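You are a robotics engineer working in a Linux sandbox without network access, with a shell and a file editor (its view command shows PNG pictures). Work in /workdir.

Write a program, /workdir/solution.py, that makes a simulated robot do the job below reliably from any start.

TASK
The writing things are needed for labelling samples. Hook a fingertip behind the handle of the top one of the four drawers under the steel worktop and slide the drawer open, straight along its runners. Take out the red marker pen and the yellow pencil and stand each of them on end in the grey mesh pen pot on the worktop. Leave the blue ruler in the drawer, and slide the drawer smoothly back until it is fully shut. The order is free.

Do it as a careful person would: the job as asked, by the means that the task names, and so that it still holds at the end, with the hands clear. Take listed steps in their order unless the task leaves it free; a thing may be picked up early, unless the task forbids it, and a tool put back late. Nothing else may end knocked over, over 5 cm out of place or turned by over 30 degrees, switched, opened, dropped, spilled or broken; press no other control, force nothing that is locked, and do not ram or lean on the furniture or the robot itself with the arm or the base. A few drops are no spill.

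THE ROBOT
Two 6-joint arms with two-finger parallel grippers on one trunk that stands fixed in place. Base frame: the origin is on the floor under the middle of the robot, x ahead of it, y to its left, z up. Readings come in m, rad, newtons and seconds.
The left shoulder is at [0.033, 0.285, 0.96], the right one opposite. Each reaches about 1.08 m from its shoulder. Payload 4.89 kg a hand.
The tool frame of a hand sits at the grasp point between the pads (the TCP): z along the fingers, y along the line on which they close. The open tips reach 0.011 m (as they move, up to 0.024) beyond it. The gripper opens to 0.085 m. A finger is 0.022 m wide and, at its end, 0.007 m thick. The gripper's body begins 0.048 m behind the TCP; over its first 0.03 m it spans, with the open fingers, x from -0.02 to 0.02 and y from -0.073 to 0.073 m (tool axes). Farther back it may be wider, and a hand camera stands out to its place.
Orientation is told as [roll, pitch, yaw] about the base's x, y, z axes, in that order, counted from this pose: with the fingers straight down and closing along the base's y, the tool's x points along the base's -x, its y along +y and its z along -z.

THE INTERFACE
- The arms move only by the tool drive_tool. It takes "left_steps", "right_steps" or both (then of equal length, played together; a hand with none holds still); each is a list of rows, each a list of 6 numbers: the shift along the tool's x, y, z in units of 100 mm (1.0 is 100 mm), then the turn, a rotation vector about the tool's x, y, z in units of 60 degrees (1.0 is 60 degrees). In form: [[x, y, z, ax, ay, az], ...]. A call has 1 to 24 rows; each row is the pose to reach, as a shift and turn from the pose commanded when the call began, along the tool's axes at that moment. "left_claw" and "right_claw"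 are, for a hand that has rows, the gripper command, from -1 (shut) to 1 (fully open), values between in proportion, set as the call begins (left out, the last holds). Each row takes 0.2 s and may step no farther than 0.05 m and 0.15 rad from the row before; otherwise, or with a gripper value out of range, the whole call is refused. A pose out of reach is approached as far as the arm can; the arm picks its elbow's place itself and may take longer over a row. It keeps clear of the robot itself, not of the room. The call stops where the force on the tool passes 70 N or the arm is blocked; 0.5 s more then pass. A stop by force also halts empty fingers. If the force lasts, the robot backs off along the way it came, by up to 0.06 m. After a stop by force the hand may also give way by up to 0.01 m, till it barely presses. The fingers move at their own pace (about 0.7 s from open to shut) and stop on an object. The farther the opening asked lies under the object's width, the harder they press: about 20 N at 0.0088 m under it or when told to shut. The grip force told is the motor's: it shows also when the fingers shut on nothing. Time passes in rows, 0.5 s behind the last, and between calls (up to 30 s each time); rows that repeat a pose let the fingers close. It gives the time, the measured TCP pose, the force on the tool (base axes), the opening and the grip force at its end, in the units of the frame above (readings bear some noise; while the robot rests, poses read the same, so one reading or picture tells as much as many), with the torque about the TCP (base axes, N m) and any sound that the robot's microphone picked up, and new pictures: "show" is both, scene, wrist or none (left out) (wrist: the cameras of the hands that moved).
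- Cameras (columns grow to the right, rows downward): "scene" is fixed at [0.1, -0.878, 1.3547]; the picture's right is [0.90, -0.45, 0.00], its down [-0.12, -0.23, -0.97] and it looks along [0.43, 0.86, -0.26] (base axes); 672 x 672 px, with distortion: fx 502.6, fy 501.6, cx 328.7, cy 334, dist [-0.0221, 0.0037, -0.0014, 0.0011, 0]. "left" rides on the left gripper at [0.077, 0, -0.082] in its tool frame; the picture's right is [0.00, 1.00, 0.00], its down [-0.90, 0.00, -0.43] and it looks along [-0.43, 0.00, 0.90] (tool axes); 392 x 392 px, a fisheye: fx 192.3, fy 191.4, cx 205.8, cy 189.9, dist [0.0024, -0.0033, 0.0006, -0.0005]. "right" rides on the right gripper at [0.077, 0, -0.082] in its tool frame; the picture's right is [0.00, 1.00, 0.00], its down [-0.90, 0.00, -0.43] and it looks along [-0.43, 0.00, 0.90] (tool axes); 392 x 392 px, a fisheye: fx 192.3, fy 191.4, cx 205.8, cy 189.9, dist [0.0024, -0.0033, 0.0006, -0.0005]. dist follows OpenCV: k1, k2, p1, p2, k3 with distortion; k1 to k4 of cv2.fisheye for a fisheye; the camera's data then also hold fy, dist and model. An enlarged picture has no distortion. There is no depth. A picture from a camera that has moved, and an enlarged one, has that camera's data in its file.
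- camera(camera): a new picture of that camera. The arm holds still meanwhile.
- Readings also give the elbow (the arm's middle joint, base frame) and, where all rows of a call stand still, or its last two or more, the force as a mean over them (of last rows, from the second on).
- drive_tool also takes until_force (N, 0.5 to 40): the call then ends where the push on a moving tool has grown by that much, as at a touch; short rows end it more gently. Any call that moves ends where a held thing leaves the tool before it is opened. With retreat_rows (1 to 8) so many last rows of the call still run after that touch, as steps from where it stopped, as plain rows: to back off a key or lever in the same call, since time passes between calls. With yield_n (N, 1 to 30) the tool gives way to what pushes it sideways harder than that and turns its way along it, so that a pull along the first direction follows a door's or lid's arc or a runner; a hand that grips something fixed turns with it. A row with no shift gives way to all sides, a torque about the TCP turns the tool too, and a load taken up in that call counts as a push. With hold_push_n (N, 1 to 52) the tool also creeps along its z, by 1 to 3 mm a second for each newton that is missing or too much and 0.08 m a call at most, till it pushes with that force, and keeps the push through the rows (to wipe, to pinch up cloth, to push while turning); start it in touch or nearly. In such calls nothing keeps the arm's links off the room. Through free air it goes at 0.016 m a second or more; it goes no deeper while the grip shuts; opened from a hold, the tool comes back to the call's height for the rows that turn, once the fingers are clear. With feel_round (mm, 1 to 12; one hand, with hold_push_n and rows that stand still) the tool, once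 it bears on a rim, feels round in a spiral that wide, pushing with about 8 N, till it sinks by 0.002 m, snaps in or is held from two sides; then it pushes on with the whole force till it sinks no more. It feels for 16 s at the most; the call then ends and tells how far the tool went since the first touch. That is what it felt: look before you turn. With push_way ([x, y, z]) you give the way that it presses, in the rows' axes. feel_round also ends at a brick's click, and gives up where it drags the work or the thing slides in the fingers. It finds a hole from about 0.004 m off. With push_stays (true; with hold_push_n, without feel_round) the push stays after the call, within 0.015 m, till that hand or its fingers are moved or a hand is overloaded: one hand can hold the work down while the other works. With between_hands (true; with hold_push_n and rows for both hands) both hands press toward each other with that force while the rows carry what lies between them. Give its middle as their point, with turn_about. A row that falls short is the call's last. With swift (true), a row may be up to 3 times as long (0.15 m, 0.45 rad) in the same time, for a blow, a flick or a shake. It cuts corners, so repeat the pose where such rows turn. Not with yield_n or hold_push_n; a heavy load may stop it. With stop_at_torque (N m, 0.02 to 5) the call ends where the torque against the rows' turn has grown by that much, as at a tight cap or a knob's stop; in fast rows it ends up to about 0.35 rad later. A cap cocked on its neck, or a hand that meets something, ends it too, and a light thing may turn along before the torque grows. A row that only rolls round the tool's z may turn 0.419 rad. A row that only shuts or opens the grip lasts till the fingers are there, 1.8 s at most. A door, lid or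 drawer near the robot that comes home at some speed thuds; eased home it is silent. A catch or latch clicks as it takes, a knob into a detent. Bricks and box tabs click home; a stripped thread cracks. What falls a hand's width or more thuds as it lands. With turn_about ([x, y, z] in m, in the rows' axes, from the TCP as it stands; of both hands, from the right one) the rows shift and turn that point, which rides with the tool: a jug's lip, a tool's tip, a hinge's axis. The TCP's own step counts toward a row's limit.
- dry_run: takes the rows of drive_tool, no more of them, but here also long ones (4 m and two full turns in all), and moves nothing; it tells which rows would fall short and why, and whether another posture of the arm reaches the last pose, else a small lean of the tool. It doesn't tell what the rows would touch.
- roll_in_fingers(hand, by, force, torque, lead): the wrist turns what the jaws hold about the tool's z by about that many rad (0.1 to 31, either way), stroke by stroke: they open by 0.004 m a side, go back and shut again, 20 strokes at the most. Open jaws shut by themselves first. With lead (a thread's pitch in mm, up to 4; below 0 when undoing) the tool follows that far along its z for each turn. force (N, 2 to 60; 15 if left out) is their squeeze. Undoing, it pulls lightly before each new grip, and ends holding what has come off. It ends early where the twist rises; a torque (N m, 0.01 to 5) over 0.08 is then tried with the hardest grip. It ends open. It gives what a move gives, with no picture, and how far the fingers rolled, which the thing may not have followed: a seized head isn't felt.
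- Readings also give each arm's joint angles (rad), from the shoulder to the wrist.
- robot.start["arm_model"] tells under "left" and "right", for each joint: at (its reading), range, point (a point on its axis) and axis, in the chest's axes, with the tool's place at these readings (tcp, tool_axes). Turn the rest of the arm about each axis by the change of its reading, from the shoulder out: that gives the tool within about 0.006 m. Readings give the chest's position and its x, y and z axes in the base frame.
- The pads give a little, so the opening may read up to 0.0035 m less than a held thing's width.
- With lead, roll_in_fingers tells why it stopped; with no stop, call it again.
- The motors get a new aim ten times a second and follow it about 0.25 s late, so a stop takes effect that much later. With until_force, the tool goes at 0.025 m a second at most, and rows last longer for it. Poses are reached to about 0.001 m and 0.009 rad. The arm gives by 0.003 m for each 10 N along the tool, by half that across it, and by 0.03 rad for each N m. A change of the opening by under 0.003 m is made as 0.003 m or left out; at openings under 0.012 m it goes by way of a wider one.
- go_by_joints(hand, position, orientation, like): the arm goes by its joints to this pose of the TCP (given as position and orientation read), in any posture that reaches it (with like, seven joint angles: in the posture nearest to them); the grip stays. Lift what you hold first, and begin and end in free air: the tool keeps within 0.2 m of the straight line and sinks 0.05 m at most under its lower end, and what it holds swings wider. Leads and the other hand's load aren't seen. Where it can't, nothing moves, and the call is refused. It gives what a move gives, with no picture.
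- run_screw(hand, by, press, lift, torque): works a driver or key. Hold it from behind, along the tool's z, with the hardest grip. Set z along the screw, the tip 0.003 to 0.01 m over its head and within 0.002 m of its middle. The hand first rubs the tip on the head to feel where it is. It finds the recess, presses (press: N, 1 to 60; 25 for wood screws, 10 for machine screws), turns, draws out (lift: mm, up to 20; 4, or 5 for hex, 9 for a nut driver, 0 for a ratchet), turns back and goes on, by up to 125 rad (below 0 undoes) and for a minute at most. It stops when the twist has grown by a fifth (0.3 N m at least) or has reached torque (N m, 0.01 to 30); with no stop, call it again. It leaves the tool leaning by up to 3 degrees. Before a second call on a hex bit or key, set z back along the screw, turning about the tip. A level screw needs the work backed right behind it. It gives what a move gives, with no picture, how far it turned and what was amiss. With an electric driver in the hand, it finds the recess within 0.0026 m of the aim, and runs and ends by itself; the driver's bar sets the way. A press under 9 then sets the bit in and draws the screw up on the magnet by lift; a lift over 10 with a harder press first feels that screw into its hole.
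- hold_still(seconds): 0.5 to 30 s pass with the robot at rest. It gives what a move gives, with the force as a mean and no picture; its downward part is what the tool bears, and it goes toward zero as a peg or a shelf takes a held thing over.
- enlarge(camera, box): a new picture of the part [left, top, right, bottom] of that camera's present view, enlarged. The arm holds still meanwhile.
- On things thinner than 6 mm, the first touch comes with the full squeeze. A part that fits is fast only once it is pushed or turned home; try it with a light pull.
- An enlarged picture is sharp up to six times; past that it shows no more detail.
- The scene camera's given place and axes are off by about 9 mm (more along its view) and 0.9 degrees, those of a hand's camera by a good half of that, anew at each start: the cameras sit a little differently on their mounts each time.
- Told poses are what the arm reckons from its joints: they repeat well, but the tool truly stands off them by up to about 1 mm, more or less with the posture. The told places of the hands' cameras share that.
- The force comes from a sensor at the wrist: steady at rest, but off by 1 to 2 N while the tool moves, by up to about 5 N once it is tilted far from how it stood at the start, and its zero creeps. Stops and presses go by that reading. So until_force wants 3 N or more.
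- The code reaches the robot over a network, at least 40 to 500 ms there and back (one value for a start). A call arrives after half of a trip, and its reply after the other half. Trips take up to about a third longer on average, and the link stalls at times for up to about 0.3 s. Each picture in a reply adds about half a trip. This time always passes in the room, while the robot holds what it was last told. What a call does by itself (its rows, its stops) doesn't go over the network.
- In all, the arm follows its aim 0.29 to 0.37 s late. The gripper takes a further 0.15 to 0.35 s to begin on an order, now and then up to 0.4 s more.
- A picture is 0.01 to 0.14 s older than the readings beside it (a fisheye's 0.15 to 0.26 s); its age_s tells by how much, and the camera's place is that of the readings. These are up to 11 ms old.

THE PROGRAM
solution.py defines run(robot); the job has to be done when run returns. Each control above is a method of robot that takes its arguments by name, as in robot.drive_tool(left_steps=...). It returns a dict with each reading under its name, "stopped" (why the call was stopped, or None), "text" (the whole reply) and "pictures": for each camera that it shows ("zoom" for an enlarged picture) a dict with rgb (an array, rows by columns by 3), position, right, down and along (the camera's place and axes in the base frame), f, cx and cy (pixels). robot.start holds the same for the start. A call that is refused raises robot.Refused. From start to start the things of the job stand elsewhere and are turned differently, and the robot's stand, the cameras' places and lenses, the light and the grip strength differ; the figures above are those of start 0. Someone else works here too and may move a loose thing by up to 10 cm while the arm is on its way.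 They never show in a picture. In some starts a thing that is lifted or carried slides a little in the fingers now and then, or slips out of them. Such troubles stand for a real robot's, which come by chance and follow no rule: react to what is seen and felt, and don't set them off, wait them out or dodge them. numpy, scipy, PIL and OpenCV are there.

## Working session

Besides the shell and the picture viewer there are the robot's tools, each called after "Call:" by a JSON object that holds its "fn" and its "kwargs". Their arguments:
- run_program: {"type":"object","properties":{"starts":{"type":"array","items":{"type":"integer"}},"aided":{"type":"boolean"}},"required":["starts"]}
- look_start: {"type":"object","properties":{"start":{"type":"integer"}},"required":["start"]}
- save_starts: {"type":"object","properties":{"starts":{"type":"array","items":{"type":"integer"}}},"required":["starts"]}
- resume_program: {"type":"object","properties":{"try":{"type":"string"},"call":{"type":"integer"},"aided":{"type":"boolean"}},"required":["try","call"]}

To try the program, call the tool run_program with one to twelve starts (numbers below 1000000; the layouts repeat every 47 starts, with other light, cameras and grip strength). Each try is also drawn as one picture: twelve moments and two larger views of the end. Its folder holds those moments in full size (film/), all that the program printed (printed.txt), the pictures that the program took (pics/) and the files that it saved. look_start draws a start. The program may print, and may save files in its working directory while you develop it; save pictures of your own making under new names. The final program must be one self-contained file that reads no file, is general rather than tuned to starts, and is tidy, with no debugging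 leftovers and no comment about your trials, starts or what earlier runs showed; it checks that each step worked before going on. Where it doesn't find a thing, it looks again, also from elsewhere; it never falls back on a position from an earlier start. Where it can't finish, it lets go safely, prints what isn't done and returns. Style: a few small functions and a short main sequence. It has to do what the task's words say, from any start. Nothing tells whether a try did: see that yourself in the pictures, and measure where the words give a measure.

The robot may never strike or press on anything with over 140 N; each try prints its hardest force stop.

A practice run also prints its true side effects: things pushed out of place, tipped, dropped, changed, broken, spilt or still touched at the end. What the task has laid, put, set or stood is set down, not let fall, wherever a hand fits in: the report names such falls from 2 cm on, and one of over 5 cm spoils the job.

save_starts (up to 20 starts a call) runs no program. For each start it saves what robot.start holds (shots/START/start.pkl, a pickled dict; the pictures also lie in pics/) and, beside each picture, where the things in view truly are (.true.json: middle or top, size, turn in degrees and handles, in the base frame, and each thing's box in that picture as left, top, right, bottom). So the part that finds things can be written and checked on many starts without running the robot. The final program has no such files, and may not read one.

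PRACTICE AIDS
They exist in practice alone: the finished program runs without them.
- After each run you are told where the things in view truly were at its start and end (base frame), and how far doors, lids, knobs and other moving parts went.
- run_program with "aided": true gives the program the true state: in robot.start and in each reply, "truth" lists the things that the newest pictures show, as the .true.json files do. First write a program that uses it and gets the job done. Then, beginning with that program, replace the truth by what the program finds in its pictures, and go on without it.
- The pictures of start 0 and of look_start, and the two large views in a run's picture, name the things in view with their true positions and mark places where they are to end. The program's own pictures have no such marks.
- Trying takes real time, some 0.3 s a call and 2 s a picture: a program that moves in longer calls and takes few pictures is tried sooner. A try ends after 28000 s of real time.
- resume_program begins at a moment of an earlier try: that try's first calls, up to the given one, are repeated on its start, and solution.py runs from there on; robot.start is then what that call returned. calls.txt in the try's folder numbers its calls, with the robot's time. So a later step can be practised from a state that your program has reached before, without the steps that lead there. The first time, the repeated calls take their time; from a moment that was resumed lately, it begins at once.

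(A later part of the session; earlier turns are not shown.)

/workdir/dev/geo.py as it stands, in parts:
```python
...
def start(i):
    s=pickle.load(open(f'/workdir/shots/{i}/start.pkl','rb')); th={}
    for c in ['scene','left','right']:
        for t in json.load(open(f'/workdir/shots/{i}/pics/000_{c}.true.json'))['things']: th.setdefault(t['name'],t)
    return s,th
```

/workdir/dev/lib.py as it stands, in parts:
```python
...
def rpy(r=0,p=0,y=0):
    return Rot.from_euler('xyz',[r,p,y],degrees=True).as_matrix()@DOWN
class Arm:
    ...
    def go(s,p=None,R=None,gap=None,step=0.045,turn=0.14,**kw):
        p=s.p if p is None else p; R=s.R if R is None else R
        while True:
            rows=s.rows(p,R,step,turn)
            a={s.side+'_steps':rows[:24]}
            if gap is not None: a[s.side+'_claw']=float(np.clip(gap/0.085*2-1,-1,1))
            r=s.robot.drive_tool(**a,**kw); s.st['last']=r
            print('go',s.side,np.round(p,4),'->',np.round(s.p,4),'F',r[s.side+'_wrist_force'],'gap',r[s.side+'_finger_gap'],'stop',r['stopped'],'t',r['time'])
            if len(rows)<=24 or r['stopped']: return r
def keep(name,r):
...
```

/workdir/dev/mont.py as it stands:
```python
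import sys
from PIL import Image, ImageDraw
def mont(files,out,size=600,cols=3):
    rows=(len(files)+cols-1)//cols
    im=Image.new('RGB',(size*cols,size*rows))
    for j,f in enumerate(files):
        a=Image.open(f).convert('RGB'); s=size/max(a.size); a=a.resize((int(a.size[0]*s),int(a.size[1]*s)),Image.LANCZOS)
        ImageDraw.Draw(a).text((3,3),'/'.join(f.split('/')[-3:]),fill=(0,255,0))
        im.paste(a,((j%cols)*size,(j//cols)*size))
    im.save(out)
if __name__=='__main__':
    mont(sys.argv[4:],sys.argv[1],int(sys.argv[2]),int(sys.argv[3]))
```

Call:
{"fn": "run_program", "kwargs": {"starts": [0,1,2,3,4,5,6,7,8,9,10,11], "aided": true}}

```text
start 0: the program ran to its end; ended at 32 s after 19 calls; force stops 0; side effects: none; picture: runs/006_start0/film.png
truly, at the start (base frame, m): top sink unit drawer middle [0.975, 0.164, 0.787], slid to 0.0 (shut 0.0, open 0.475); pen pot middle [1.041, -0.146, 0.959], turned -99.0 degrees
truly, at the end (base frame, m): top sink unit drawer middle [0.538, 0.164, 0.787], slid to 0.4371 (shut 0.0, open 0.475); marker pen middle [0.48, 0.049, 0.777], turned 92.0 degrees; pen pot middle [1.041, -0.146, 0.959], turned -99.0 degrees; pencil middle [0.703, 0.045, 0.771], turned 58.0 degrees; ruler middle [0.799, 0.21, 0.769], turned -90.0 degrees; microfibre cloth middle [0.882, 0.248, 0.913], its own corners [[0.768, 0.366, 0.913], [0.763, 0.142, 0.914], [0.989, 0.135, 0.913], [0.994, 0.359, 0.914]], 100% lying open
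truly, parts that move: top sink unit drawer slides from 0 (shut) to 475 (open) mm: 0 at the start, 0 to 437.1 on the way, 437.1 at the end; second sink unit drawer slides from 0 (shut) to 475 (open) mm: 0 at the start, 0 to 0 on the way, 0 at the end; third sink unit drawer slides from 0 (shut) to 475 (open) mm: 0 at the start, 0 to 0 on the way, 0 at the end
ITEM marker pen depth 0.187 side -0.115 z 0.777 yaw 92 [0.135, 0.02, 0.018] open 0.4371 hx 0.73
ITEM pencil depth 0.410 side -0.119 z 0.771 yaw 58 [0.172, 0.008, 0.008] open 0.4371 hx 0.73
ITEM ruler depth 0.506 side 0.046 z 0.769 yaw -90 [0.312, 0.034, 0.003] open 0.4371 hx 0.73

start 1: the program ran to its end; ended at 31 s after 19 calls; force stops 0; side effects: none; picture: runs/006_start1/film.png
truly, at the start (base frame, m): top sink unit drawer middle [1.025, 0.114, 0.787], slid to 0.0 (shut 0.0, open 0.475); pen pot middle [0.88, -0.184, 0.959], turned 129.0 degrees
truly, at the end (base frame, m): top sink unit drawer middle [0.568, 0.114, 0.787], slid to 0.4566 (shut 0.0, open 0.475); marker pen middle [0.516, 0.075, 0.777], turned -22.0 degrees; pen pot middle [0.88, -0.184, 0.959], turned 129.0 degrees; pencil middle [0.741, 0.15, 0.771], turned -75.0 degrees; ruler middle [0.8, 0.189, 0.769], turned -90.0 degrees; microfibre cloth middle [0.932, 0.198, 0.913], its own corners [[0.818, 0.316, 0.913], [0.813, 0.092, 0.914], [1.039, 0.085, 0.913], [1.044, 0.309, 0.914]], 100% lying open
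truly, parts that move: top sink unit drawer slides from 0 (shut) to 475 (open) mm: 0 at the start, 0 to 456.6 on the way, 456.6 at the end; second sink unit drawer slides from 0 (shut) to 475 (open) mm: 0 at the start, 0 to 0 on the way, 0 at the end; third sink unit drawer slides from 0 (shut) to 475 (open) mm: 0 at the start, 0 to 0 on the way, 0 at the end
ITEM marker pen depth 0.193 side -0.039 z 0.777 yaw -22 [0.135, 0.02, 0.018] open 0.4566 hx 0.78
ITEM pencil depth 0.418 side 0.036 z 0.771 yaw -75 [0.172, 0.008, 0.008] open 0.4566 hx 0.78
ITEM ruler depth 0.477 side 0.075 z 0.769 yaw -90 [0.312, 0.034, 0.003] open 0.4566 hx 0.78

start 2: the program ran to its end; ended at 32 s after 19 calls; force stops 0; side effects: none; picture: runs/006_start2/film.png
truly, at the start (base frame, m): top sink unit drawer middle [0.876, -0.714, 0.787], slid to 0.0 (shut 0.0, open 0.475); pen pot middle [0.744, -0.756, 0.959], turned -132.0 degrees
truly, at the end (base frame, m): top sink unit drawer middle [0.553, -0.391, 0.787], slid to 0.4571 (shut 0.0, open 0.475); marker pen middle [0.473, -0.422, 0.777], turned 92.0 degrees; pen pot middle [0.744, -0.756, 0.959], turned -132.0 degrees; pencil middle [0.741, -0.403, 0.771], turned 95.0 degrees; ruler middle [0.779, -0.552, 0.769], turned -135.0 degrees; microfibre cloth middle [0.87, -0.59, 0.913], its own corners [[0.872, -0.426, 0.913], [0.71, -0.58, 0.914], [0.866, -0.745, 0.913], [1.028, -0.59, 0.914]], 100% lying open
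truly, parts that move: top sink unit drawer slides from 0 (shut) to 475 (open) mm: 0 at the start, 0 to 457.1 on the way, 457.1 at the end; second sink unit drawer slides from 0 (shut) to 475 (open) mm: 0 at the start, 0 to 0 on the way, 0 at the end; third sink unit drawer slides from 0 (shut) to 475 (open) mm: 0 at the start, 0 to 0 on the way, 0 at the end
ITEM marker pen depth 0.210 side -0.078 z 0.777 yaw 137 [0.135, 0.02, 0.018] open 0.4571 hx 0.703
ITEM pencil depth 0.386 side 0.124 z 0.771 yaw 140 [0.172, 0.008, 0.008] open 0.4571 hx 0.703
ITEM ruler depth 0.519 side 0.046 z 0.769 yaw -90 [0.312, 0.034, 0.003] open 0.4571 hx 0.703

start 3: the program ran to its end; ended at 39 s after 19 calls; force stops 0; side effects: none; picture: runs/006_start3/film.png
truly, at the start (base frame, m): top sink unit drawer middle [1.125, 0.114, 0.787], slid to 0.0 (shut 0.0, open 0.475); pen pot middle [1.05, -0.163, 0.959], turned 86.0 degrees
truly, at the end (base frame, m): top sink unit drawer middle [0.669, 0.114, 0.787], slid to 0.4562 (shut 0.0, open 0.475); marker pen middle [0.571, -0.015, 0.777], turned -29.0 degrees; pen pot middle [1.05, -0.163, 0.959], turned 86.0 degrees; pencil middle [0.593, 0.172, 0.771], turned 38.0 degrees; ruler middle [0.948, 0.16, 0.769], turned -90.0 degrees; microfibre cloth middle [1.032, 0.198, 0.913], its own corners [[0.918, 0.316, 0.913], [0.913, 0.092, 0.914], [1.139, 0.085, 0.913], [1.144, 0.309, 0.914]], 100% lying open
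truly, parts that move: top sink unit drawer slides from 0 (shut) to 475 (open) mm: 0 at the start, 0 to 456.2 on the way, 456.2 at the end; second sink unit drawer slides from 0 (shut) to 475 (open) mm: 0 at the start, 0 to 0 on the way, 0 at the end; third sink unit drawer slides from 0 (shut) to 475 (open) mm: 0 at the start, 0 to 0 on the way, 0 at the end
ITEM marker pen depth 0.147 side -0.129 z 0.777 yaw -29 [0.135, 0.02, 0.018] open 0.4562 hx 0.88
ITEM pencil depth 0.169 side 0.058 z 0.771 yaw 38 [0.172, 0.008, 0.008] open 0.4562 hx 0.88
ITEM ruler depth 0.524 side 0.046 z 0.769 yaw -90 [0.312, 0.034, 0.003] open 0.4562 hx 0.88

start 4: the program ran to its end; ended at 34 s after 19 calls; force stops 0; side effects: none; picture: runs/006_start4/film.png
truly, at the start (base frame, m): top sink unit drawer middle [1.018, -0.149, 0.787], slid to 0.0 (shut 0.0, open 0.475); pen pot middle [0.721, -0.259, 0.959], turned 75.0 degrees
truly, at the end (base frame, m): top sink unit drawer middle [0.695, 0.174, 0.787], slid to 0.4566 (shut 0.0, open 0.475); marker pen middle [0.545, 0.065, 0.777], turned 99.0 degrees; pen pot middle [0.721, -0.259, 0.959], turned 75.0 degrees; pencil middle [0.764, 0.136, 0.771], turned 1.0 degrees; ruler middle [0.909, 0.06, 0.769], turned -135.0 degrees; microfibre cloth middle [1.011, -0.024, 0.913], its own corners [[1.014, 0.14, 0.913], [0.852, -0.015, 0.914], [1.007, -0.179, 0.913], [1.169, -0.025, 0.914]], 100% lying open; tap spout middle [0.706, -0.779, 1.182], turned to 0.0 degrees (shut 0.0, open 60.0)
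truly, parts that move: top sink unit drawer slides from 0 (shut) to 475 (open) mm: 0 at the start, 0 to 456.6 on the way, 456.6 at the end; tap spout turns from 0 (shut) to 60 (open) degrees: 0 at the start, 0 to 0 on the way, 0 at the end; second sink unit drawer slides from 0 (shut) to 475 (open) mm: 0 at the start, 0 to 0 on the way, 0 at the end; third sink unit drawer slides from 0 (shut) to 475 (open) mm: 0 at the start, 0 to 0 on the way, 0 at the end
ITEM marker pen depth 0.216 side -0.182 z 0.777 yaw 144 [0.135, 0.02, 0.018] open 0.4566 hx 0.844
ITEM pencil depth 0.321 side 0.023 z 0.771 yaw 46 [0.172, 0.008, 0.008] open 0.4566 hx 0.844
ITEM ruler depth 0.477 side 0.071 z 0.769 yaw -90 [0.312, 0.034, 0.003] open 0.4566 hx 0.844

start 5: the program ran to its end; ended at 35 s after 19 calls; force stops 0; side effects: none; picture: runs/006_start5/film.png
truly, at the start (base frame, m): top sink unit drawer middle [0.975, 0.164, 0.787], slid to 0.0 (shut 0.0, open 0.475); pen pot middle [0.791, -0.099, 0.959], turned 105.0 degrees
truly, at the end (base frame, m): top sink unit drawer middle [0.538, 0.164, 0.787], slid to 0.4373 (shut 0.0, open 0.475); marker pen middle [0.454, 0.017, 0.777], turned -171.0 degrees; pen pot middle [0.791, -0.099, 0.959], turned 105.0 degrees; pencil middle [0.693, 0.076, 0.771], turned -113.0 degrees; ruler middle [0.77, 0.239, 0.769], turned -90.0 degrees; microfibre cloth middle [0.882, 0.248, 0.913], its own corners [[0.768, 0.366, 0.913], [0.763, 0.142, 0.914], [0.989, 0.135, 0.913], [0.994, 0.359, 0.914]], 100% lying open
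truly, parts that move: top sink unit drawer slides from 0 (shut) to 475 (open) mm: 0 at the start, 0 to 437.3 on the way, 437.3 at the end; second sink unit drawer slides from 0 (shut) to 475 (open) mm: 0 at the start, 0 to 0 on the way, 0 at the end; third sink unit drawer slides from 0 (shut) to 475 (open) mm: 0 at the start, 0 to 0 on the way, 0 at the end
ITEM marker pen depth 0.161 side -0.147 z 0.777 yaw -171 [0.135, 0.02, 0.018] open 0.4373 hx 0.73
ITEM pencil depth 0.400 side -0.088 z 0.771 yaw -113 [0.172, 0.008, 0.008] open 0.4373 hx 0.73
ITEM ruler depth 0.477 side 0.075 z 0.769 yaw -90 [0.312, 0.034, 0.003] open 0.4373 hx 0.73

start 6: the program ran to its end; ended at 36 s after 19 calls; force stops 0; side effects: none; picture: runs/006_start6/film.png
truly, at the start (base frame, m): top sink unit drawer middle [1.088, -0.149, 0.787], slid to 0.0 (shut 0.0, open 0.475); pen pot middle [0.796, -0.321, 0.959], turned 36.0 degrees
truly, at the end (base frame, m): top sink unit drawer middle [0.765, 0.174, 0.787], slid to 0.4566 (shut 0.0, open 0.475); marker pen middle [0.681, 0.199, 0.777], turned -105.0 degrees; pen pot middle [0.796, -0.321, 0.959], turned 36.0 degrees; pencil middle [0.864, 0.149, 0.771], turned -149.0 degrees; ruler middle [0.943, 0.023, 0.769], turned -135.0 degrees; microfibre cloth middle [1.082, -0.024, 0.913], its own corners [[1.084, 0.14, 0.913], [0.922, -0.015, 0.914], [1.078, -0.179, 0.913], [1.24, -0.025, 0.914]], 100% lying open
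truly, parts that move: top sink unit drawer slides from 0 (shut) to 475 (open) mm: 0 at the start, 0 to 456.6 on the way, 456.6 at the end; second sink unit drawer slides from 0 (shut) to 475 (open) mm: 0 at the start, 0 to 0 on the way, 0 at the end; third sink unit drawer slides from 0 (shut) to 475 (open) mm: 0 at the start, 0 to 0 on the way, 0 at the end
ITEM marker pen depth 0.167 side -0.042 z 0.777 yaw -60 [0.135, 0.02, 0.018] open 0.4566 hx 0.915
ITEM pencil depth 0.332 side 0.052 z 0.771 yaw -104 [0.172, 0.008, 0.008] open 0.4566 hx 0.915
ITEM ruler depth 0.477 side 0.019 z 0.769 yaw -90 [0.312, 0.034, 0.003] open 0.4566 hx 0.915

start 7: the program ran to its end; ended at 33 s after 19 calls; force stops 0; side effects: none; picture: runs/006_start7/film.png
truly, at the start (base frame, m): top sink unit drawer middle [0.975, 0.064, 0.787], slid to 0.0 (shut 0.0, open 0.475); pen pot middle [0.956, -0.228, 0.959], turned 130.0 degrees
truly, at the end (base frame, m): top sink unit drawer middle [0.538, 0.064, 0.787], slid to 0.4369 (shut 0.0, open 0.475); marker pen middle [0.498, -0.094, 0.777], turned -24.0 degrees; pen pot middle [0.956, -0.228, 0.959], turned 130.0 degrees; pencil middle [0.638, 0.215, 0.771], turned -4.0 degrees; ruler middle [0.802, 0.11, 0.769], turned -90.0 degrees; microfibre cloth middle [0.882, 0.148, 0.913], its own corners [[0.768, 0.266, 0.913], [0.763, 0.042, 0.914], [0.989, 0.035, 0.913], [0.994, 0.259, 0.914]], 100% lying open
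truly, parts that move: top sink unit drawer slides from 0 (shut) to 475 (open) mm: 0 at the start, 0 to 436.9 on the way, 436.9 at the end; second sink unit drawer slides from 0 (shut) to 475 (open) mm: 0 at the start, 0 to 0 on the way, 0 at the end; third sink unit drawer slides from 0 (shut) to 475 (open) mm: 0 at the start, 0 to 0 on the way, 0 at the end
ITEM marker pen depth 0.205 side -0.158 z 0.777 yaw -24 [0.135, 0.02, 0.018] open 0.4369 hx 0.73
ITEM pencil depth 0.345 side 0.151 z 0.771 yaw -4 [0.172, 0.008, 0.008] open 0.4369 hx 0.73
ITEM ruler depth 0.509 side 0.046 z 0.769 yaw -90 [0.312, 0.034, 0.003] open 0.4369 hx 0.73

start 8: the program ran to its end; ended at 35 s after 19 calls; force stops 0; side effects: none; picture: runs/006_start8/film.png
truly, at the start (base frame, m): top sink unit drawer middle [0.975, -0.036, 0.787], slid to 0.0 (shut 0.0, open 0.475); pen pot middle [0.994, -0.141, 0.959], turned -60.0 degrees
truly, at the end (base frame, m): top sink unit drawer middle [0.538, -0.036, 0.787], slid to 0.437 (shut 0.0, open 0.475); marker pen middle [0.466, -0.055, 0.777], turned -104.0 degrees; pen pot middle [0.994, -0.141, 0.959], turned -60.0 degrees; pencil middle [0.667, -0.156, 0.771], turned 82.0 degrees; ruler middle [0.807, 0.01, 0.769], turned -90.0 degrees; microfibre cloth middle [0.882, 0.048, 0.913], its own corners [[0.768, 0.166, 0.913], [0.763, -0.058, 0.914], [0.989, -0.065, 0.913], [0.994, 0.159, 0.914]], 100% lying open
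truly, parts that move: top sink unit drawer slides from 0 (shut) to 475 (open) mm: 0 at the start, 0 to 437 on the way, 437 at the end; second sink unit drawer slides from 0 (shut) to 475 (open) mm: 0 at the start, 0 to 0 on the way, 0 at the end; third sink unit drawer slides from 0 (shut) to 475 (open) mm: 0 at the start, 0 to 0 on the way, 0 at the end
ITEM marker pen depth 0.173 side -0.019 z 0.777 yaw -104 [0.135, 0.02, 0.018] open 0.437 hx 0.73
ITEM pencil depth 0.374 side -0.120 z 0.771 yaw 82 [0.172, 0.008, 0.008] open 0.437 hx 0.73
ITEM ruler depth 0.514 side 0.046 z 0.769 yaw -90 [0.312, 0.034, 0.003] open 0.437 hx 0.73

start 9: the program ran to its end; ended at 35 s after 19 calls; force stops 0; side effects: none; picture: runs/006_start9/film.png
truly, at the start (base frame, m): top sink unit drawer middle [1.175, 0.114, 0.787], slid to 0.0 (shut 0.0, open 0.475); pen pot middle [0.965, -0.145, 0.959], turned 14.0 degrees
truly, at the end (base frame, m): top sink unit drawer middle [0.718, 0.114, 0.787], slid to 0.4572 (shut 0.0, open 0.475); marker pen middle [0.675, 0.037, 0.777], turned 159.0 degrees; pen pot middle [0.965, -0.145, 0.959], turned 14.0 degrees; pencil middle [0.864, 0.095, 0.771], turned 74.0 degrees; ruler middle [0.95, 0.13, 0.769], turned -90.0 degrees; microfibre cloth middle [1.082, 0.198, 0.913], its own corners [[0.968, 0.316, 0.913], [0.963, 0.092, 0.914], [1.189, 0.085, 0.913], [1.194, 0.309, 0.914]], 100% lying open
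truly, parts that move: top sink unit drawer slides from 0 (shut) to 475 (open) mm: 0 at the start, 0 to 457.3 on the way, 457.2 at the end; second sink unit drawer slides from 0 (shut) to 475 (open) mm: 0 at the start, 0 to 0 on the way, 0 at the end; third sink unit drawer slides from 0 (shut) to 475 (open) mm: 0 at the start, 0 to 0 on the way, 0 at the end
ITEM marker pen depth 0.202 side -0.077 z 0.777 yaw 159 [0.135, 0.02, 0.018] open 0.4572 hx 0.93
ITEM pencil depth 0.391 side -0.019 z 0.771 yaw 74 [0.172, 0.008, 0.008] open 0.4572 hx 0.93
ITEM ruler depth 0.477 side 0.016 z 0.769 yaw -90 [0.312, 0.034, 0.003] open 0.4572 hx 0.93

start 10: the program ran to its end; ended at 35 s after 19 calls; force stops 0; side effects: none; picture: runs/006_start10/film.png
truly, at the start (base frame, m): top sink unit drawer middle [0.925, 0.114, 0.787], slid to 0.0 (shut 0.0, open 0.475); pen pot middle [0.944, -0.025, 0.959], turned -110.0 degrees
truly, at the end (base frame, m): top sink unit drawer middle [0.538, 0.114, 0.787], slid to 0.3869 (shut 0.0, open 0.475); marker pen middle [0.494, -0.068, 0.777], turned 178.0 degrees; pen pot middle [0.944, -0.025, 0.959], turned -110.0 degrees; pencil middle [0.54, 0.203, 0.771], turned -92.0 degrees; microfibre cloth middle [0.832, 0.198, 0.913], its own corners [[0.718, 0.316, 0.913], [0.713, 0.092, 0.914], [0.939, 0.085, 0.913], [0.944, 0.309, 0.914]], 100% lying open; ruler middle [0.798, 0.16, 0.769], turned -90.0 degrees
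truly, parts that move: top sink unit drawer slides from 0 (shut) to 475 (open) mm: 0 at the start, 0 to 386.9 on the way, 386.9 at the end; second sink unit drawer slides from 0 (shut) to 475 (open) mm: 0 at the start, 0 to 0 on the way, 0 at the end; third sink unit drawer slides from 0 (shut) to 475 (open) mm: 0 at the start, 0 to 0 on the way, 0 at the end
ITEM marker pen depth 0.201 side -0.182 z 0.777 yaw 178 [0.135, 0.02, 0.018] open 0.3869 hx 0.68
ITEM pencil depth 0.247 side 0.089 z 0.771 yaw -92 [0.172, 0.008, 0.008] open 0.3869 hx 0.68
ITEM ruler depth 0.505 side 0.046 z 0.769 yaw -90 [0.312, 0.034, 0.003] open 0.3869 hx 0.68

start 11: the program ran to its end; ended at 29 s after 19 calls; force stops 0; side effects: none; picture: runs/006_start11/film.png
truly, at the start (base frame, m): top sink unit drawer middle [0.825, -0.086, 0.787], slid to 0.0 (shut 0.0, open 0.475); pen pot middle [0.931, -0.244, 0.959], turned 99.0 degrees
truly, at the end (base frame, m): top sink unit drawer middle [0.538, -0.086, 0.787], slid to 0.2866 (shut 0.0, open 0.475); marker pen middle [0.448, -0.282, 0.777], turned 2.0 degrees; pen pot middle [0.931, -0.244, 0.959], turned 99.0 degrees; pencil middle [0.584, 0.117, 0.771], turned -164.0 degrees; microfibre cloth middle [0.732, -0.002, 0.913], its own corners [[0.618, 0.116, 0.913], [0.613, -0.108, 0.914], [0.839, -0.115, 0.913], [0.844, 0.109, 0.914]], 100% lying open
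truly, parts that move: top sink unit drawer slides from 0 (shut) to 475 (open) mm: 0 at the start, 0 to 286.6 on the way, 286.6 at the end; second sink unit drawer slides from 0 (shut) to 475 (open) mm: 0 at the start, 0 to 0 on the way, 0 at the end; third sink unit drawer slides from 0 (shut) to 475 (open) mm: 0 at the start, 0 to 0 on the way, 0 at the end
ITEM marker pen depth 0.155 side -0.196 z 0.777 yaw 2 [0.135, 0.02, 0.018] open 0.2866 hx 0.58
ITEM pencil depth 0.291 side 0.203 z 0.771 yaw -164 [0.172, 0.008, 0.008] open 0.2866 hx 0.58
```

```bash
cd /workdir; ls runs/006_start11/pics/*.png; python3 dev/mont.py /tmp/m.png 392 4 $(for s in 0 2 11; do ls runs/006_start$s/pics/*.png | grep -v 000_ | sed -n '1p;2p;4p;6p'; done)
```

```text
runs/006_start11/pics/000_left.png
runs/006_start11/pics/000_right.png
runs/006_start11/pics/000_scene.png
runs/006_start11/pics/004_zoom.png
runs/006_start11/pics/006_right.png
runs/006_start11/pics/015_right.png
runs/006_start11/pics/020_right.png
runs/006_start11/pics/021_zoom.png
runs/006_start11/pics/023_right.png
```

View /tmp/m.png

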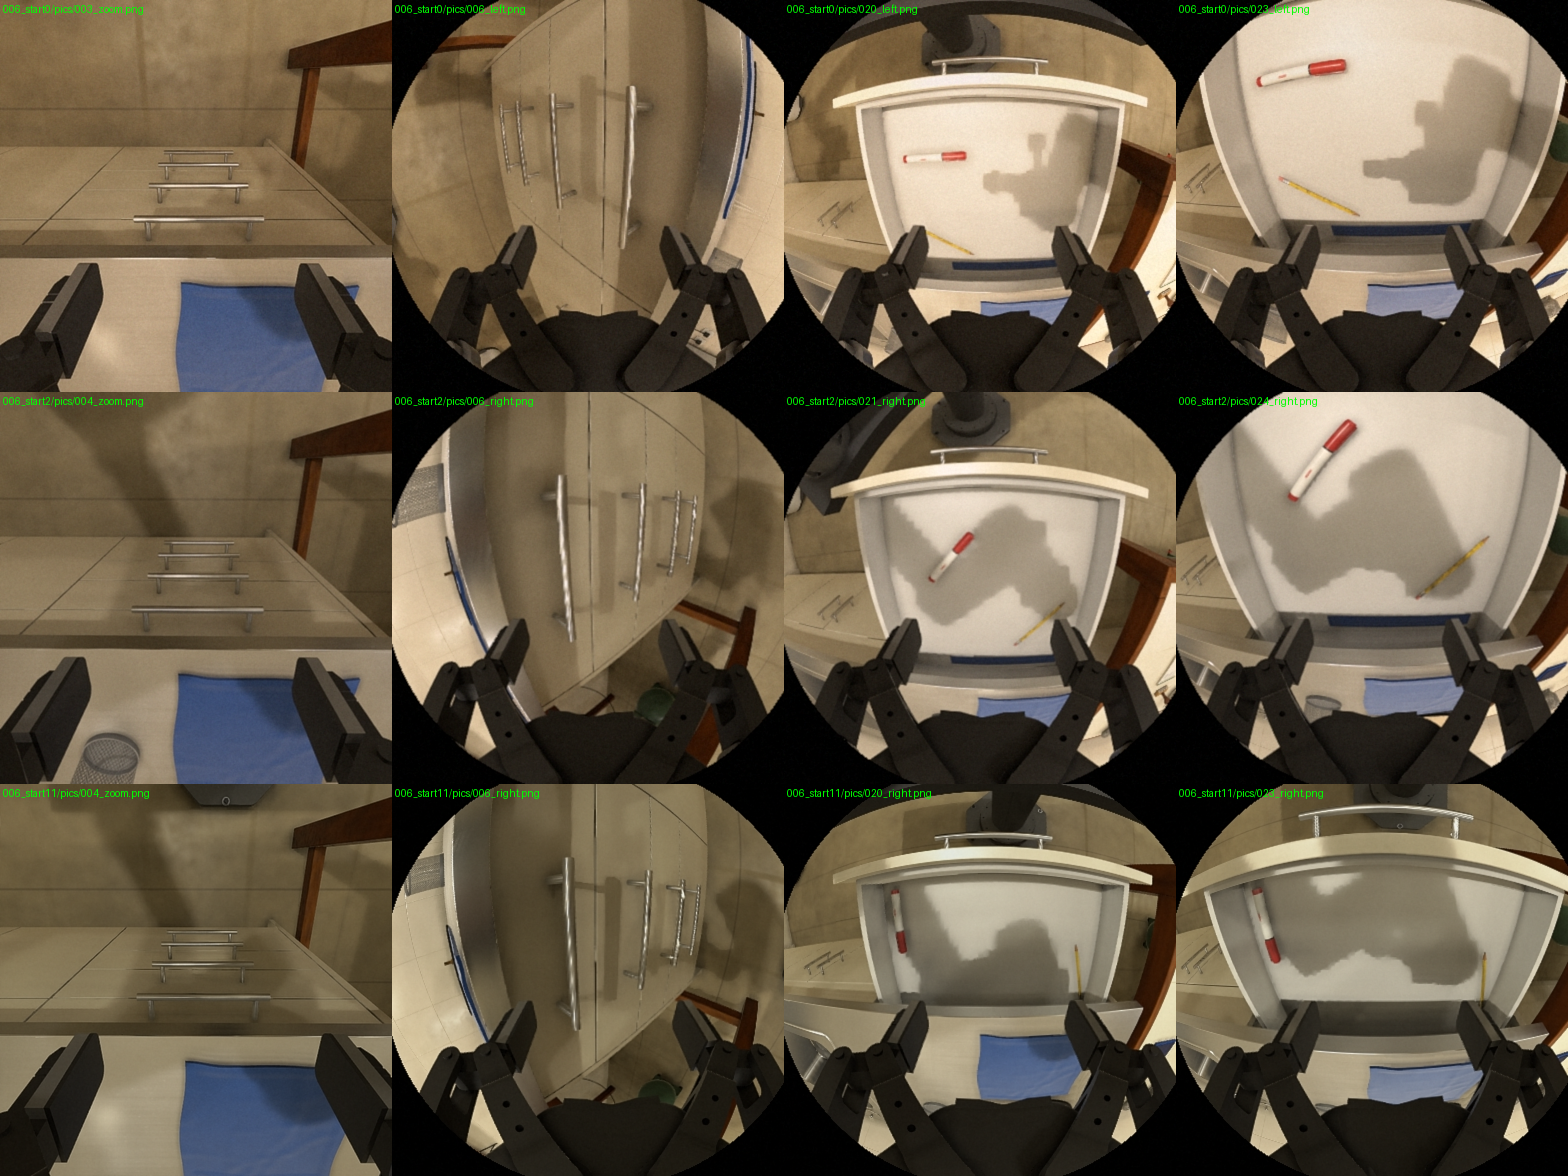

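```bash
cd /workdir; cat > dev/e4.py <<'EOF'
def frame(z,x):
    z=np.asarray(z,float);z/=np.linalg.norm(z);x=np.asarray(x,float);x=x-z*(x@z);x/=np.linalg.norm(x)
    return np.c_[x,np.cross(z,x),z]
UP=np.array([0,0,1.0])
def run(robot):
    st={'last':robot.start}
    L=Arm(robot,'left',st);Rr=Arm(robot,'right',st)
    T={t['name']:t for t in robot.start['truth']}
    d=T['top sink unit drawer'];h=np.array(d['handles'][0]);u=-np.array(d['axis']);u/=np.linalg.norm(u);v=np.cross(UP,u)
    A,B=(L,Rr)
    B.go([0.36,-0.55,1.30],rpy())
    C=np.c_[u,v,UP];O=h*[1,1,0]
    def probe(name,tip,way,R,far=0.06,via=True):
        p=O+C@np.array(tip)-R[:,2]*0.024
        if via: A.go(A.p*[1,1,0]+UP*1.02,gap=0);A.go(p*[1,1,0]+UP*1.02,R)
        A.go(p,R,gap=0)
        r=A.go(p+C@np.array(way)*far,R,step=0.003,until_force=3)
        print('PROBE',name,np.round(C.T@(A.p+A.R[:,2]*0.024-O),4),r['left_wrist_force'],r['stopped'])
        A.go(p,R)
    probe('worktop top',[0.05,-0.15,0.93],[0,0,-1],frame(-UP,-u))
    probe('worktop edge',[-0.035,-0.15,0.90],[1,0,0],frame(-UP,-u))
    R=frame(u-UP*0.3,UP)
    A.go(O+C@[-0.1,0,1.0],frame(-UP,v));A.go(O+C@[-0.1,0,0.9],frame(u-UP*0.3,v))
    R=frame(u-UP*0.3,v)
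    probe('bar',[-0.03,0.0,0.805],[1,0,0],R,via=False)
    probe('front',[-0.03,0.0,0.835],[1,0,0],R,0.07,via=False)
    A.go(O+C@[-0.1,0,0.95],R)
    def pose(th,out,depth,off=0.009):
        th=np.radians(th);z=u*np.sin(th)-UP*np.cos(th);n=u*np.cos(th)+UP*np.sin(th)
        return h-u*out+n*(off-0.0425)+z*(depth-0.011),frame(z,v if A is L else -v)
    p,R=pose(45,0,-0.10);A.go(p,R,gap=0.085)
    p,R=pose(45,0,-0.02);A.go(p,R)
    p,R=pose(45,0,0.016);r=A.go(p,R,until_force=6)
    p,R=pose(45,0.07,0.016);r=A.go(p,R,step=0.005)
    for th in (25,5):
        p,R=pose(th,0.07+(45-th)*0.001,0.016);r=A.go(p,R)
    o=0.40
    p,R=pose(5,o,0.016);r=A.go(p,R,step=0.015)
    p,R=pose(5,o,0.016,0.013);A.go(p,R)
    p,R=pose(5,o,-0.20,0.013);r=A.go(p,R,show='wrist');print(r['truth'][0])
    probe('floor',[-0.15,0.05,0.79],[0,0,-1],frame(-UP,-u))
    probe('left wall',[-0.15,0.21,0.82],[0,1,0],frame(-UP,-v))
    probe('right wall',[-0.12,-0.21,0.82],[0,-1,0],frame(-UP,v))
    probe('left wall top',[-0.15,0.25,0.88],[0,0,-1],frame(-UP,-v))
    probe('left wall top2',[-0.15,0.275,0.88],[0,0,-1],frame(-UP,-v))
    probe('front top',[-o+0.04,0.0,0.90],[0,0,-1],frame(-UP,-u))
    probe('inner front top',[-o+0.072,0.0,0.90],[0,0,-1],frame(-UP,-u),0.07)
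    probe('inner front',[-o+0.11,0.0,0.825],[-1,0,0],frame(-UP,v))
    r=robot.camera(camera='left');print(r['truth'][0])
EOF
cat dev/lib.py dev/e4.py | sed "s/^            print('go'/            if False: print('go'/" > solution.py
```

```text
(no output)
```

Call:
{"fn": "run_program", "kwargs": {"starts": [0], "aided": true}}

```text
start 0: the program did not end by itself; ended at 35081 s after 29725 calls; force stops 0; side effects: none; picture: runs/007_start0/film.png
truly, at the start (base frame, m): top sink unit drawer middle [0.975, 0.164, 0.787], slid to 0.0 (shut 0.0, open 0.475); pen pot middle [1.041, -0.146, 0.959], turned -99.0 degrees
truly, at the end (base frame, m): top sink unit drawer middle [0.578, 0.164, 0.787], slid to 0.3969 (shut 0.0, open 0.475); marker pen middle [0.52, 0.049, 0.777], turned 92.0 degrees; pen pot middle [1.041, -0.146, 0.959], turned -99.0 degrees; pencil middle [0.743, 0.045, 0.771], turned 58.0 degrees; ruler middle [0.839, 0.21, 0.769], turned -90.0 degrees; microfibre cloth middle [0.882, 0.248, 0.913], its own corners [[0.768, 0.366, 0.913], [0.763, 0.142, 0.914], [0.989, 0.135, 0.913], [0.994, 0.359, 0.914]], 100% lying open
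truly, parts that move: top sink unit drawer slides from 0 (shut) to 475 (open) mm: 0 at the start, 0 to 396.9 on the way, 396.9 at the end; second sink unit drawer slides from 0 (shut) to 475 (open) mm: 0 at the start, 0 to 0 on the way, 0 at the end; third sink unit drawer slides from 0 (shut) to 475 (open) mm: 0 at the start, 0 to 0 on the way, 0 at the end
PROBE worktop top [ 0.0501 -0.1494  0.911 ] [-0.3, 0.0, 1.4] stopped in row 9 (left hand): the force on the tool changed by as much as was asked; the commanded pose now lies on the row's line, as far along as the tool got
PROBE worktop edge [-0.0127 -0.1505  0.9006] [-1.0, -0.2, 0.3] stopped in row 10 (left hand): the force on the tool changed by as much as was asked; the commanded pose now lies on the row's line, as far along as the tool got
PROBE bar [-5.700e-03  3.000e-04  8.054e-01] [-0.3, -1.1, 0.4] stopped in row 10 (left hand): the force on the tool changed by as much as was asked; the commanded pose now lies on the row's line, as far along as the tool got
PROBE front [ 0.0373 -0.      0.8346] [0.5, -1.2, -0.2] stopped in row 24 (left hand): the force on the tool changed by as much as was asked; the commanded pose now lies on the row's line, as far along as the tool got
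{'name': 'top sink unit drawer', 'centre': [0.578, 0.164, 0.787], 'handles': [[0.333, 0.164, 0.805]], 'moves': 'slides', 'axis': [-1.0, 0.0, 0.0], 'now': 0.3969, 'shut_open': [0.0, 0.475]}
PROBE floor [-0.1497  0.0498  0.7682] [-0.2, -0.2, 1.2] stopped in row 9 (left hand): the force on the tool changed by as much as was asked; the commanded pose now lies on the row's line, as far along as the tool got
PROBE left wall [-0.1503  0.2205  0.8204] [0.6, -1.4, 0.2] stopped in row 6 (left hand): the force on the tool changed by as much as was asked; the commanded pose now lies on the row's line, as far along as the tool got
PROBE right wall [-0.1188 -0.219   0.8198] [-0.3, 1.4, 0.4] stopped in row 6 (left hand): the force on the tool changed by as much as was asked; the commanded pose now lies on the row's line, as far along as the tool got
```

```bash
cd /workdir; sed -n '55,66p' runs/007_start0/calls.txt; du -sh runs/007_start0; python3 - <<'EOF'
s=open('dev/lib.py').read()
s=s.replace("        while True:\n","        for _ in range(4):\n").replace("if len(rows)<=24 or r['stopped']: return r","if len(rows)<=24 or r['stopped']: break\n        return r")
open('dev/lib.py','w').write(s)
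s=open('dev/e4.py').read()
a=s.index("    probe('worktop top'");b=s.index("    def pose(")
s=s[:a]+s[b:]
s=s.replace("p,R=pose(45,0,-0.10);","p,R=pose(45,0,-0.10);A.go(p+UP*0.15,R);")
a=s.index("    probe('floor'");b=s.index("    r=robot.camera")
s=s[:a]+"""    probe('left wall top',[-0.15,0.235,0.885],[0,0,-1],frame(-UP,-u))
    probe('left wall top2',[-0.15,0.26,0.885],[0,0,-1],frame(-UP,-u))
    probe('front top',[-o+0.04,0.0,0.90],[0,0,-1],frame(-UP,v))
    probe('inner front top',[-o+0.072,0.0,0.90],[0,0,-1],frame(-UP,v),0.07)
    probe('inner front',[-o+0.13,0.0,0.825],[-1,0,0],frame(-UP-u*0.5,v))
"""+s[b:]
open('dev/e4.py','w').write(s)
EOF
cat dev/lib.py dev/e4.py | sed "s/^            print('go'/            if False: print('go'/" > solution.py
```

```text
55 105.0 s drive_tool
56 106.2 s drive_tool
57 107.4 s drive_tool
58 108.6 s drive_tool
59 109.8 s drive_tool
60 110.9 s drive_tool
61 112.1 s drive_tool
62 113.3 s drive_tool
63 114.5 s drive_tool
64 115.6 s drive_tool
65 116.8 s drive_tool
66 118.0 s drive_tool
5.3M	runs/007_start0
```

Call:
{"fn": "run_program", "kwargs": {"starts": [0], "aided": true}}

```text
start 0: the program ran to its end; ended at 76 s after 37 calls; force stops 0; side effects: none; picture: runs/008_start0/film.png
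truly, at the start (base frame, m): top sink unit drawer middle [0.975, 0.164, 0.787], slid to 0.0 (shut 0.0, open 0.475); pen pot middle [1.041, -0.146, 0.959], turned -99.0 degrees
truly, at the end (base frame, m): top sink unit drawer middle [0.577, 0.164, 0.787], slid to 0.3984 (shut 0.0, open 0.475); marker pen middle [0.519, 0.049, 0.777], turned 92.0 degrees; pen pot middle [1.041, -0.146, 0.959], turned -99.0 degrees; pencil middle [0.742, 0.045, 0.771], turned 58.0 degrees; ruler middle [0.838, 0.21, 0.769], turned -90.0 degrees; microfibre cloth middle [0.882, 0.248, 0.913], its own corners [[0.768, 0.366, 0.913], [0.763, 0.142, 0.914], [0.989, 0.135, 0.913], [0.994, 0.359, 0.914]], 100% lying open
truly, parts that move: top sink unit drawer slides from 0 (shut) to 475 (open) mm: 0 at the start, 0 to 398.4 on the way, 398.4 at the end; second sink unit drawer slides from 0 (shut) to 475 (open) mm: 0 at the start, 0 to 0 on the way, 0 at the end; third sink unit drawer slides from 0 (shut) to 475 (open) mm: 0 at the start, 0 to 0 on the way, 0 at the end
{'name': 'top sink unit drawer', 'centre': [0.578, 0.164, 0.787], 'handles': [[0.333, 0.164, 0.805]], 'moves': 'slides', 'axis': [-1.0, 0.0, 0.0], 'now': 0.3973, 'shut_open': [0.0, 0.475]}
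PROBE left wall top [-0.1498  0.2349  0.8467] [0.5, -0.5, 0.9] stopped in row 16 (left hand): the force on the tool changed by as much as was asked; the commanded pose now lies on the row's line, as far along as the tool got
PROBE left wall top2 [-0.1502  0.2592  0.8247] [0.0, 0.1, 0.7] None
PROBE front top [-3.603e-01 -6.000e-04  8.768e-01] [-0.2, -0.1, 1.2] stopped in row 11 (left hand): the force on the tool changed by as much as was asked; the commanded pose now lies on the row's line, as far along as the tool got
PROBE inner front top [-3.276e-01  7.000e-04  8.463e-01] [0.3, -0.4, 1.2] stopped in row 21 (left hand): the force on the tool changed by as much as was asked; the commanded pose now lies on the row's line, as far along as the tool got
PROBE inner front [-0.3223  0.      0.8251] [-0.4, -0.6, -0.2] stopped in row 21 (left hand): the force on the tool changed by as much as was asked; the commanded pose now lies on the row's line, as far along as the tool got
{'name': 'top sink unit drawer', 'centre': [0.577, 0.164, 0.787], 'handles': [[0.332, 0.164, 0.805]], 'moves': 'slides', 'axis': [-1.0, 0.0, 0.0], 'now': 0.3984, 'shut_open': [0.0, 0.475]}
```

```bash
cd /workdir; cat > dev/e5.py <<'EOF'
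def frame(z,x):
    z=np.asarray(z,float);z/=np.linalg.norm(z);x=np.asarray(x,float);x=x-z*(x@z);x/=np.linalg.norm(x)
    return np.c_[x,np.cross(z,x),z]
UP=np.array([0,0,1.0])
def extra(r): return {k:v for k,v in r.items() if not k.startswith(('left_','right_','chest','truth','pictures','text'))}
def run(robot):
    st={'last':robot.start}
    L=Arm(robot,'left',st);Rr=Arm(robot,'right',st)
    T={t['name']:t for t in robot.start['truth']}
    d=T['top sink unit drawer'];h=np.array(d['handles'][0]);u=-np.array(d['axis']);u/=np.linalg.norm(u);v=np.cross(UP,u)
    A,B=(L,Rr)
    B.go([0.44,-0.61,1.33],rpy())
    r=robot.dry_run(left_steps=[[-2,0,0,0,0,0],[-8,0,0,0,0,0],[3.5,0,2,0,0,0],[0,-9,0,0,0,0]]);print('DRY',r['text'],extra(r))
    r=robot.dry_run(left_steps=[[-2,0,0,0,0,0]]);print('DRY',r['text'],extra(r))
    r=robot.drive_tool(left_steps=[[-0.4*k,0,0,0,0,0] for k in range(1,18)]);print(r['text'][:300],extra(r),r['left_position'])
    r=robot.drive_tool(left_steps=[[0.4*k,0,0,0,0,0] for k in range(1,6)]);print(extra(r),r['left_position']);st['last']=r
    def pose(th,out,depth,off):
        th=np.radians(th);z=u*np.sin(th)-UP*np.cos(th);n=u*np.cos(th)+UP*np.sin(th)
        return h-u*out+n*(off-0.02)+z*(depth-0.0227),frame(z,v if A is L else -v)
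    p,R=pose(55,0,-0.08,0.012);A.go(p+UP*0.2,R,gap=0.04);A.go(p,R)
    p,R=pose(55,0,0.018,0.012);r=A.go(p,R,until_force=4,show='both')
    robot.enlarge(camera='scene',box=[320,350,432,462])
    p,R=pose(55,0,0.018,0.007);r=A.go(p,R)
    for k in range(8):
        r=robot.drive_tool(left_steps=[list(map(float,np.r_[A.R.T@(-u*0.003*j)*10,0,0,0])) for j in (1,2)],show='wrist');st['last']=r
        print(r['left_position'],r['left_wrist_force'],r['truth'][0]['now'],extra(r))
    for th in (45,35,20):
        p,R=pose(th,0.07+(55-th)*0.002,0.018,0.007);r=A.go(p,R)
    p,R=pose(20,0.14,-0.08,0.012);r=A.go(p,R)
    th=np.radians(22);z=u*np.sin(th)-UP*np.cos(th);n=u*np.cos(th)+UP*np.sin(th);R=frame(z,-u)
    def push(out,depth=0.014): return h-u*out-n*0.017+z*(depth-0.024)
    A.go(push(0.16,-0.08),R,gap=0);A.go(push(0.16),R);A.go(push(0.06),R,step=0.008)
    for k in range(14):
        r=robot.drive_tool(left_steps=[list(map(float,np.r_[A.R.T@(u*0.0025*j)*10,0,0,0])) for j in (1,2)],show='wrist');st['last']=r
        print(np.round((A.p-push(0))@u,4),r['left_wrist_force'],[t['now'] for t in r['truth'] if t['name'].startswith('top')],[l for l in r['text'].split('\n') if 'sound' in l or 'hear' in l])
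    robot.enlarge(camera='scene',box=[320,350,432,462])
    A.go(push(0.05),R)
EOF
cat dev/lib.py dev/e5.py > solution.py
```

```text
(no output)
```

Call:
{"fn": "run_program", "kwargs": {"starts": [0], "aided": true}}

```text
start 0: the program ran to its end; ended at 62 s after 41 calls; force stops 0; side effects: none; picture: runs/009_start0/film.png
truly, at the start (base frame, m): top sink unit drawer middle [0.975, 0.164, 0.787], slid to 0.0 (shut 0.0, open 0.475); pen pot middle [1.041, -0.146, 0.959], turned -99.0 degrees
truly, at the end (base frame, m): top sink unit drawer middle [0.975, 0.164, 0.787], slid to -0.0 (shut 0.0, open 0.475); pen pot middle [1.041, -0.146, 0.959], turned -99.0 degrees; microfibre cloth middle [0.882, 0.248, 0.913], its own corners [[0.768, 0.366, 0.913], [0.763, 0.142, 0.914], [0.989, 0.135, 0.913], [0.994, 0.359, 0.914]], 100% lying open; second sink unit drawer middle [0.975, 0.164, 0.642], slid to 0.0 (shut 0.0, open 0.475); third sink unit drawer middle [0.975, 0.164, 0.496], slid to 0.0 (shut 0.0, open 0.475)
truly, parts that move: top sink unit drawer slides from 0 (shut) to 475 (open) mm: 0 at the start, 0 to 142.2 on the way, -0 at the end; second sink unit drawer slides from 0 (shut) to 475 (open) mm: 0 at the start, 0 to 0 on the way, 0 at the end; third sink unit drawer slides from 0 (shut) to 475 (open) mm: 0 at the start, 0 to 0 on the way, 0 at the end
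6] 0.0006 {'stopped': None, 'time': 20.2, "left joints allow a turn about the tool's z of": [1.571, -4.363]}
[0.7096, 0.1639, 0.8001] [11.0, -0.9, 6.4] 0.0017 {'stopped': None, 'time': 21.5, "left joints allow a turn about the tool's z of": [1.571, -4.363]}
[0.7054, 0.1638, 0.8014] [16.1, -2.0, 9.5] 0.0028 {'stopped': None, 'time': 23.4, "left joints allow a turn about the tool's z of": [1.571, -4.363]}
[0.6995, 0.1638, 0.8021] [15.1, 0.1, 10.7] 0.0077 {'stopped': None, 'time': 24.6, "left joints allow a turn about the tool's z of": [1.571, -4.363]}
[0.692, 0.1638, 0.8019] [10.5, -0.1, 11.2] 0.0154 {'stopped': None, 'time': 25.8, "left joints allow a turn about the tool's z of": [1.571, -4.363]}
[0.6844, 0.1639, 0.8025] [7.4, -1.0, 10.9] 0.0229 {'stopped': None, 'time': 27.1, "left joints allow a turn about the tool's z of": [1.571, -4.363]}
[0.6783, 0.1637, 0.8021] [7.7, -1.7, 11.0] 0.0289 {'stopped': None, 'time': 28.3, "left joints allow a turn about the tool's z of": [1.571, -4.363]}
[0.6724, 0.1638, 0.8021] [7.3, -1.0, 11.8] 0.0351 {'stopped': None, 'time': 29.5, "left joints allow a turn about the tool's z of": [1.571, -4.363]}
go left [0.6275 0.164  0.7991] -> [0.6278 0.1636 0.8043] F [7.0, -0.7, 19.3] gap 0.0449 stop None t 30.8
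go left [0.6067 0.164  0.8014] -> [0.6059 0.1641 0.7975] F [5.4, -0.2, 8.8] gap 0.0427 stop None t 32.0
go left [0.5762 0.164  0.805 ] -> [0.5763 0.1642 0.8021] F [5.5, -1.2, 2.7] gap 0.0415 stop None t 33.2
go left [0.5474 0.164  0.8988] -> [0.5456 0.1648 0.898 ] F [0.6, -0.1, 0.6] gap 0.0403 stop None t 35.3
go left [0.5153 0.164  0.8951] -> [0.5154 0.1641 0.8949] F [0.8, -0.2, 1.2] gap 0.0 stop None t 38.5
go left [0.5505 0.164  0.8079] -> [0.5504 0.1638 0.8078] F [0.3, -0.3, 1.0] gap 0.0 stop None t 40.0
go left [0.6505 0.164  0.8079] -> [0.6491 0.164  0.8066] F [-4.3, -0.8, 0.9] gap 0.0 stop None t 43.4
-0.0559 [-4.9, -0.1, 0.3] [0.0575] []
-0.0519 [-4.8, -0.5, 0.2] [0.0532] []
-0.0462 [-4.1, -0.7, 0.7] [0.0474] []
-0.0415 [-5.3, 1.0, 0.2] [0.0427] []
-0.0366 [-4.6, -0.4, 0.3] [0.0378] []
-0.0313 [-4.5, -0.6, 0.5] [0.0328] []
-0.0265 [-4.4, -0.8, 0.3] [0.0277] []
-0.0218 [-4.4, -1.1, 0.4] [0.0231] []
-0.0159 [-3.1, -0.5, 0.4] [0.0175] []
-0.0103 [0.4, -0.2, 0.3] [0.0] ['heard: click']
-0.005 [0.5, -0.3, 0.6] [0.0] []
-0.0001 [0.2, -1.0, 0.3] [0.0] []
0.0012 [-13.6, 1.3, 0.5] [-0.0] []
0.0012 [-27.4, 1.9, 2.4] [-0.0] []
go left [0.6605 0.164  0.8079] -> [0.6694 0.1639 0.809 ] F [0.6, -0.4, 0.6] gap 0.0 stop None t 62.2
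```

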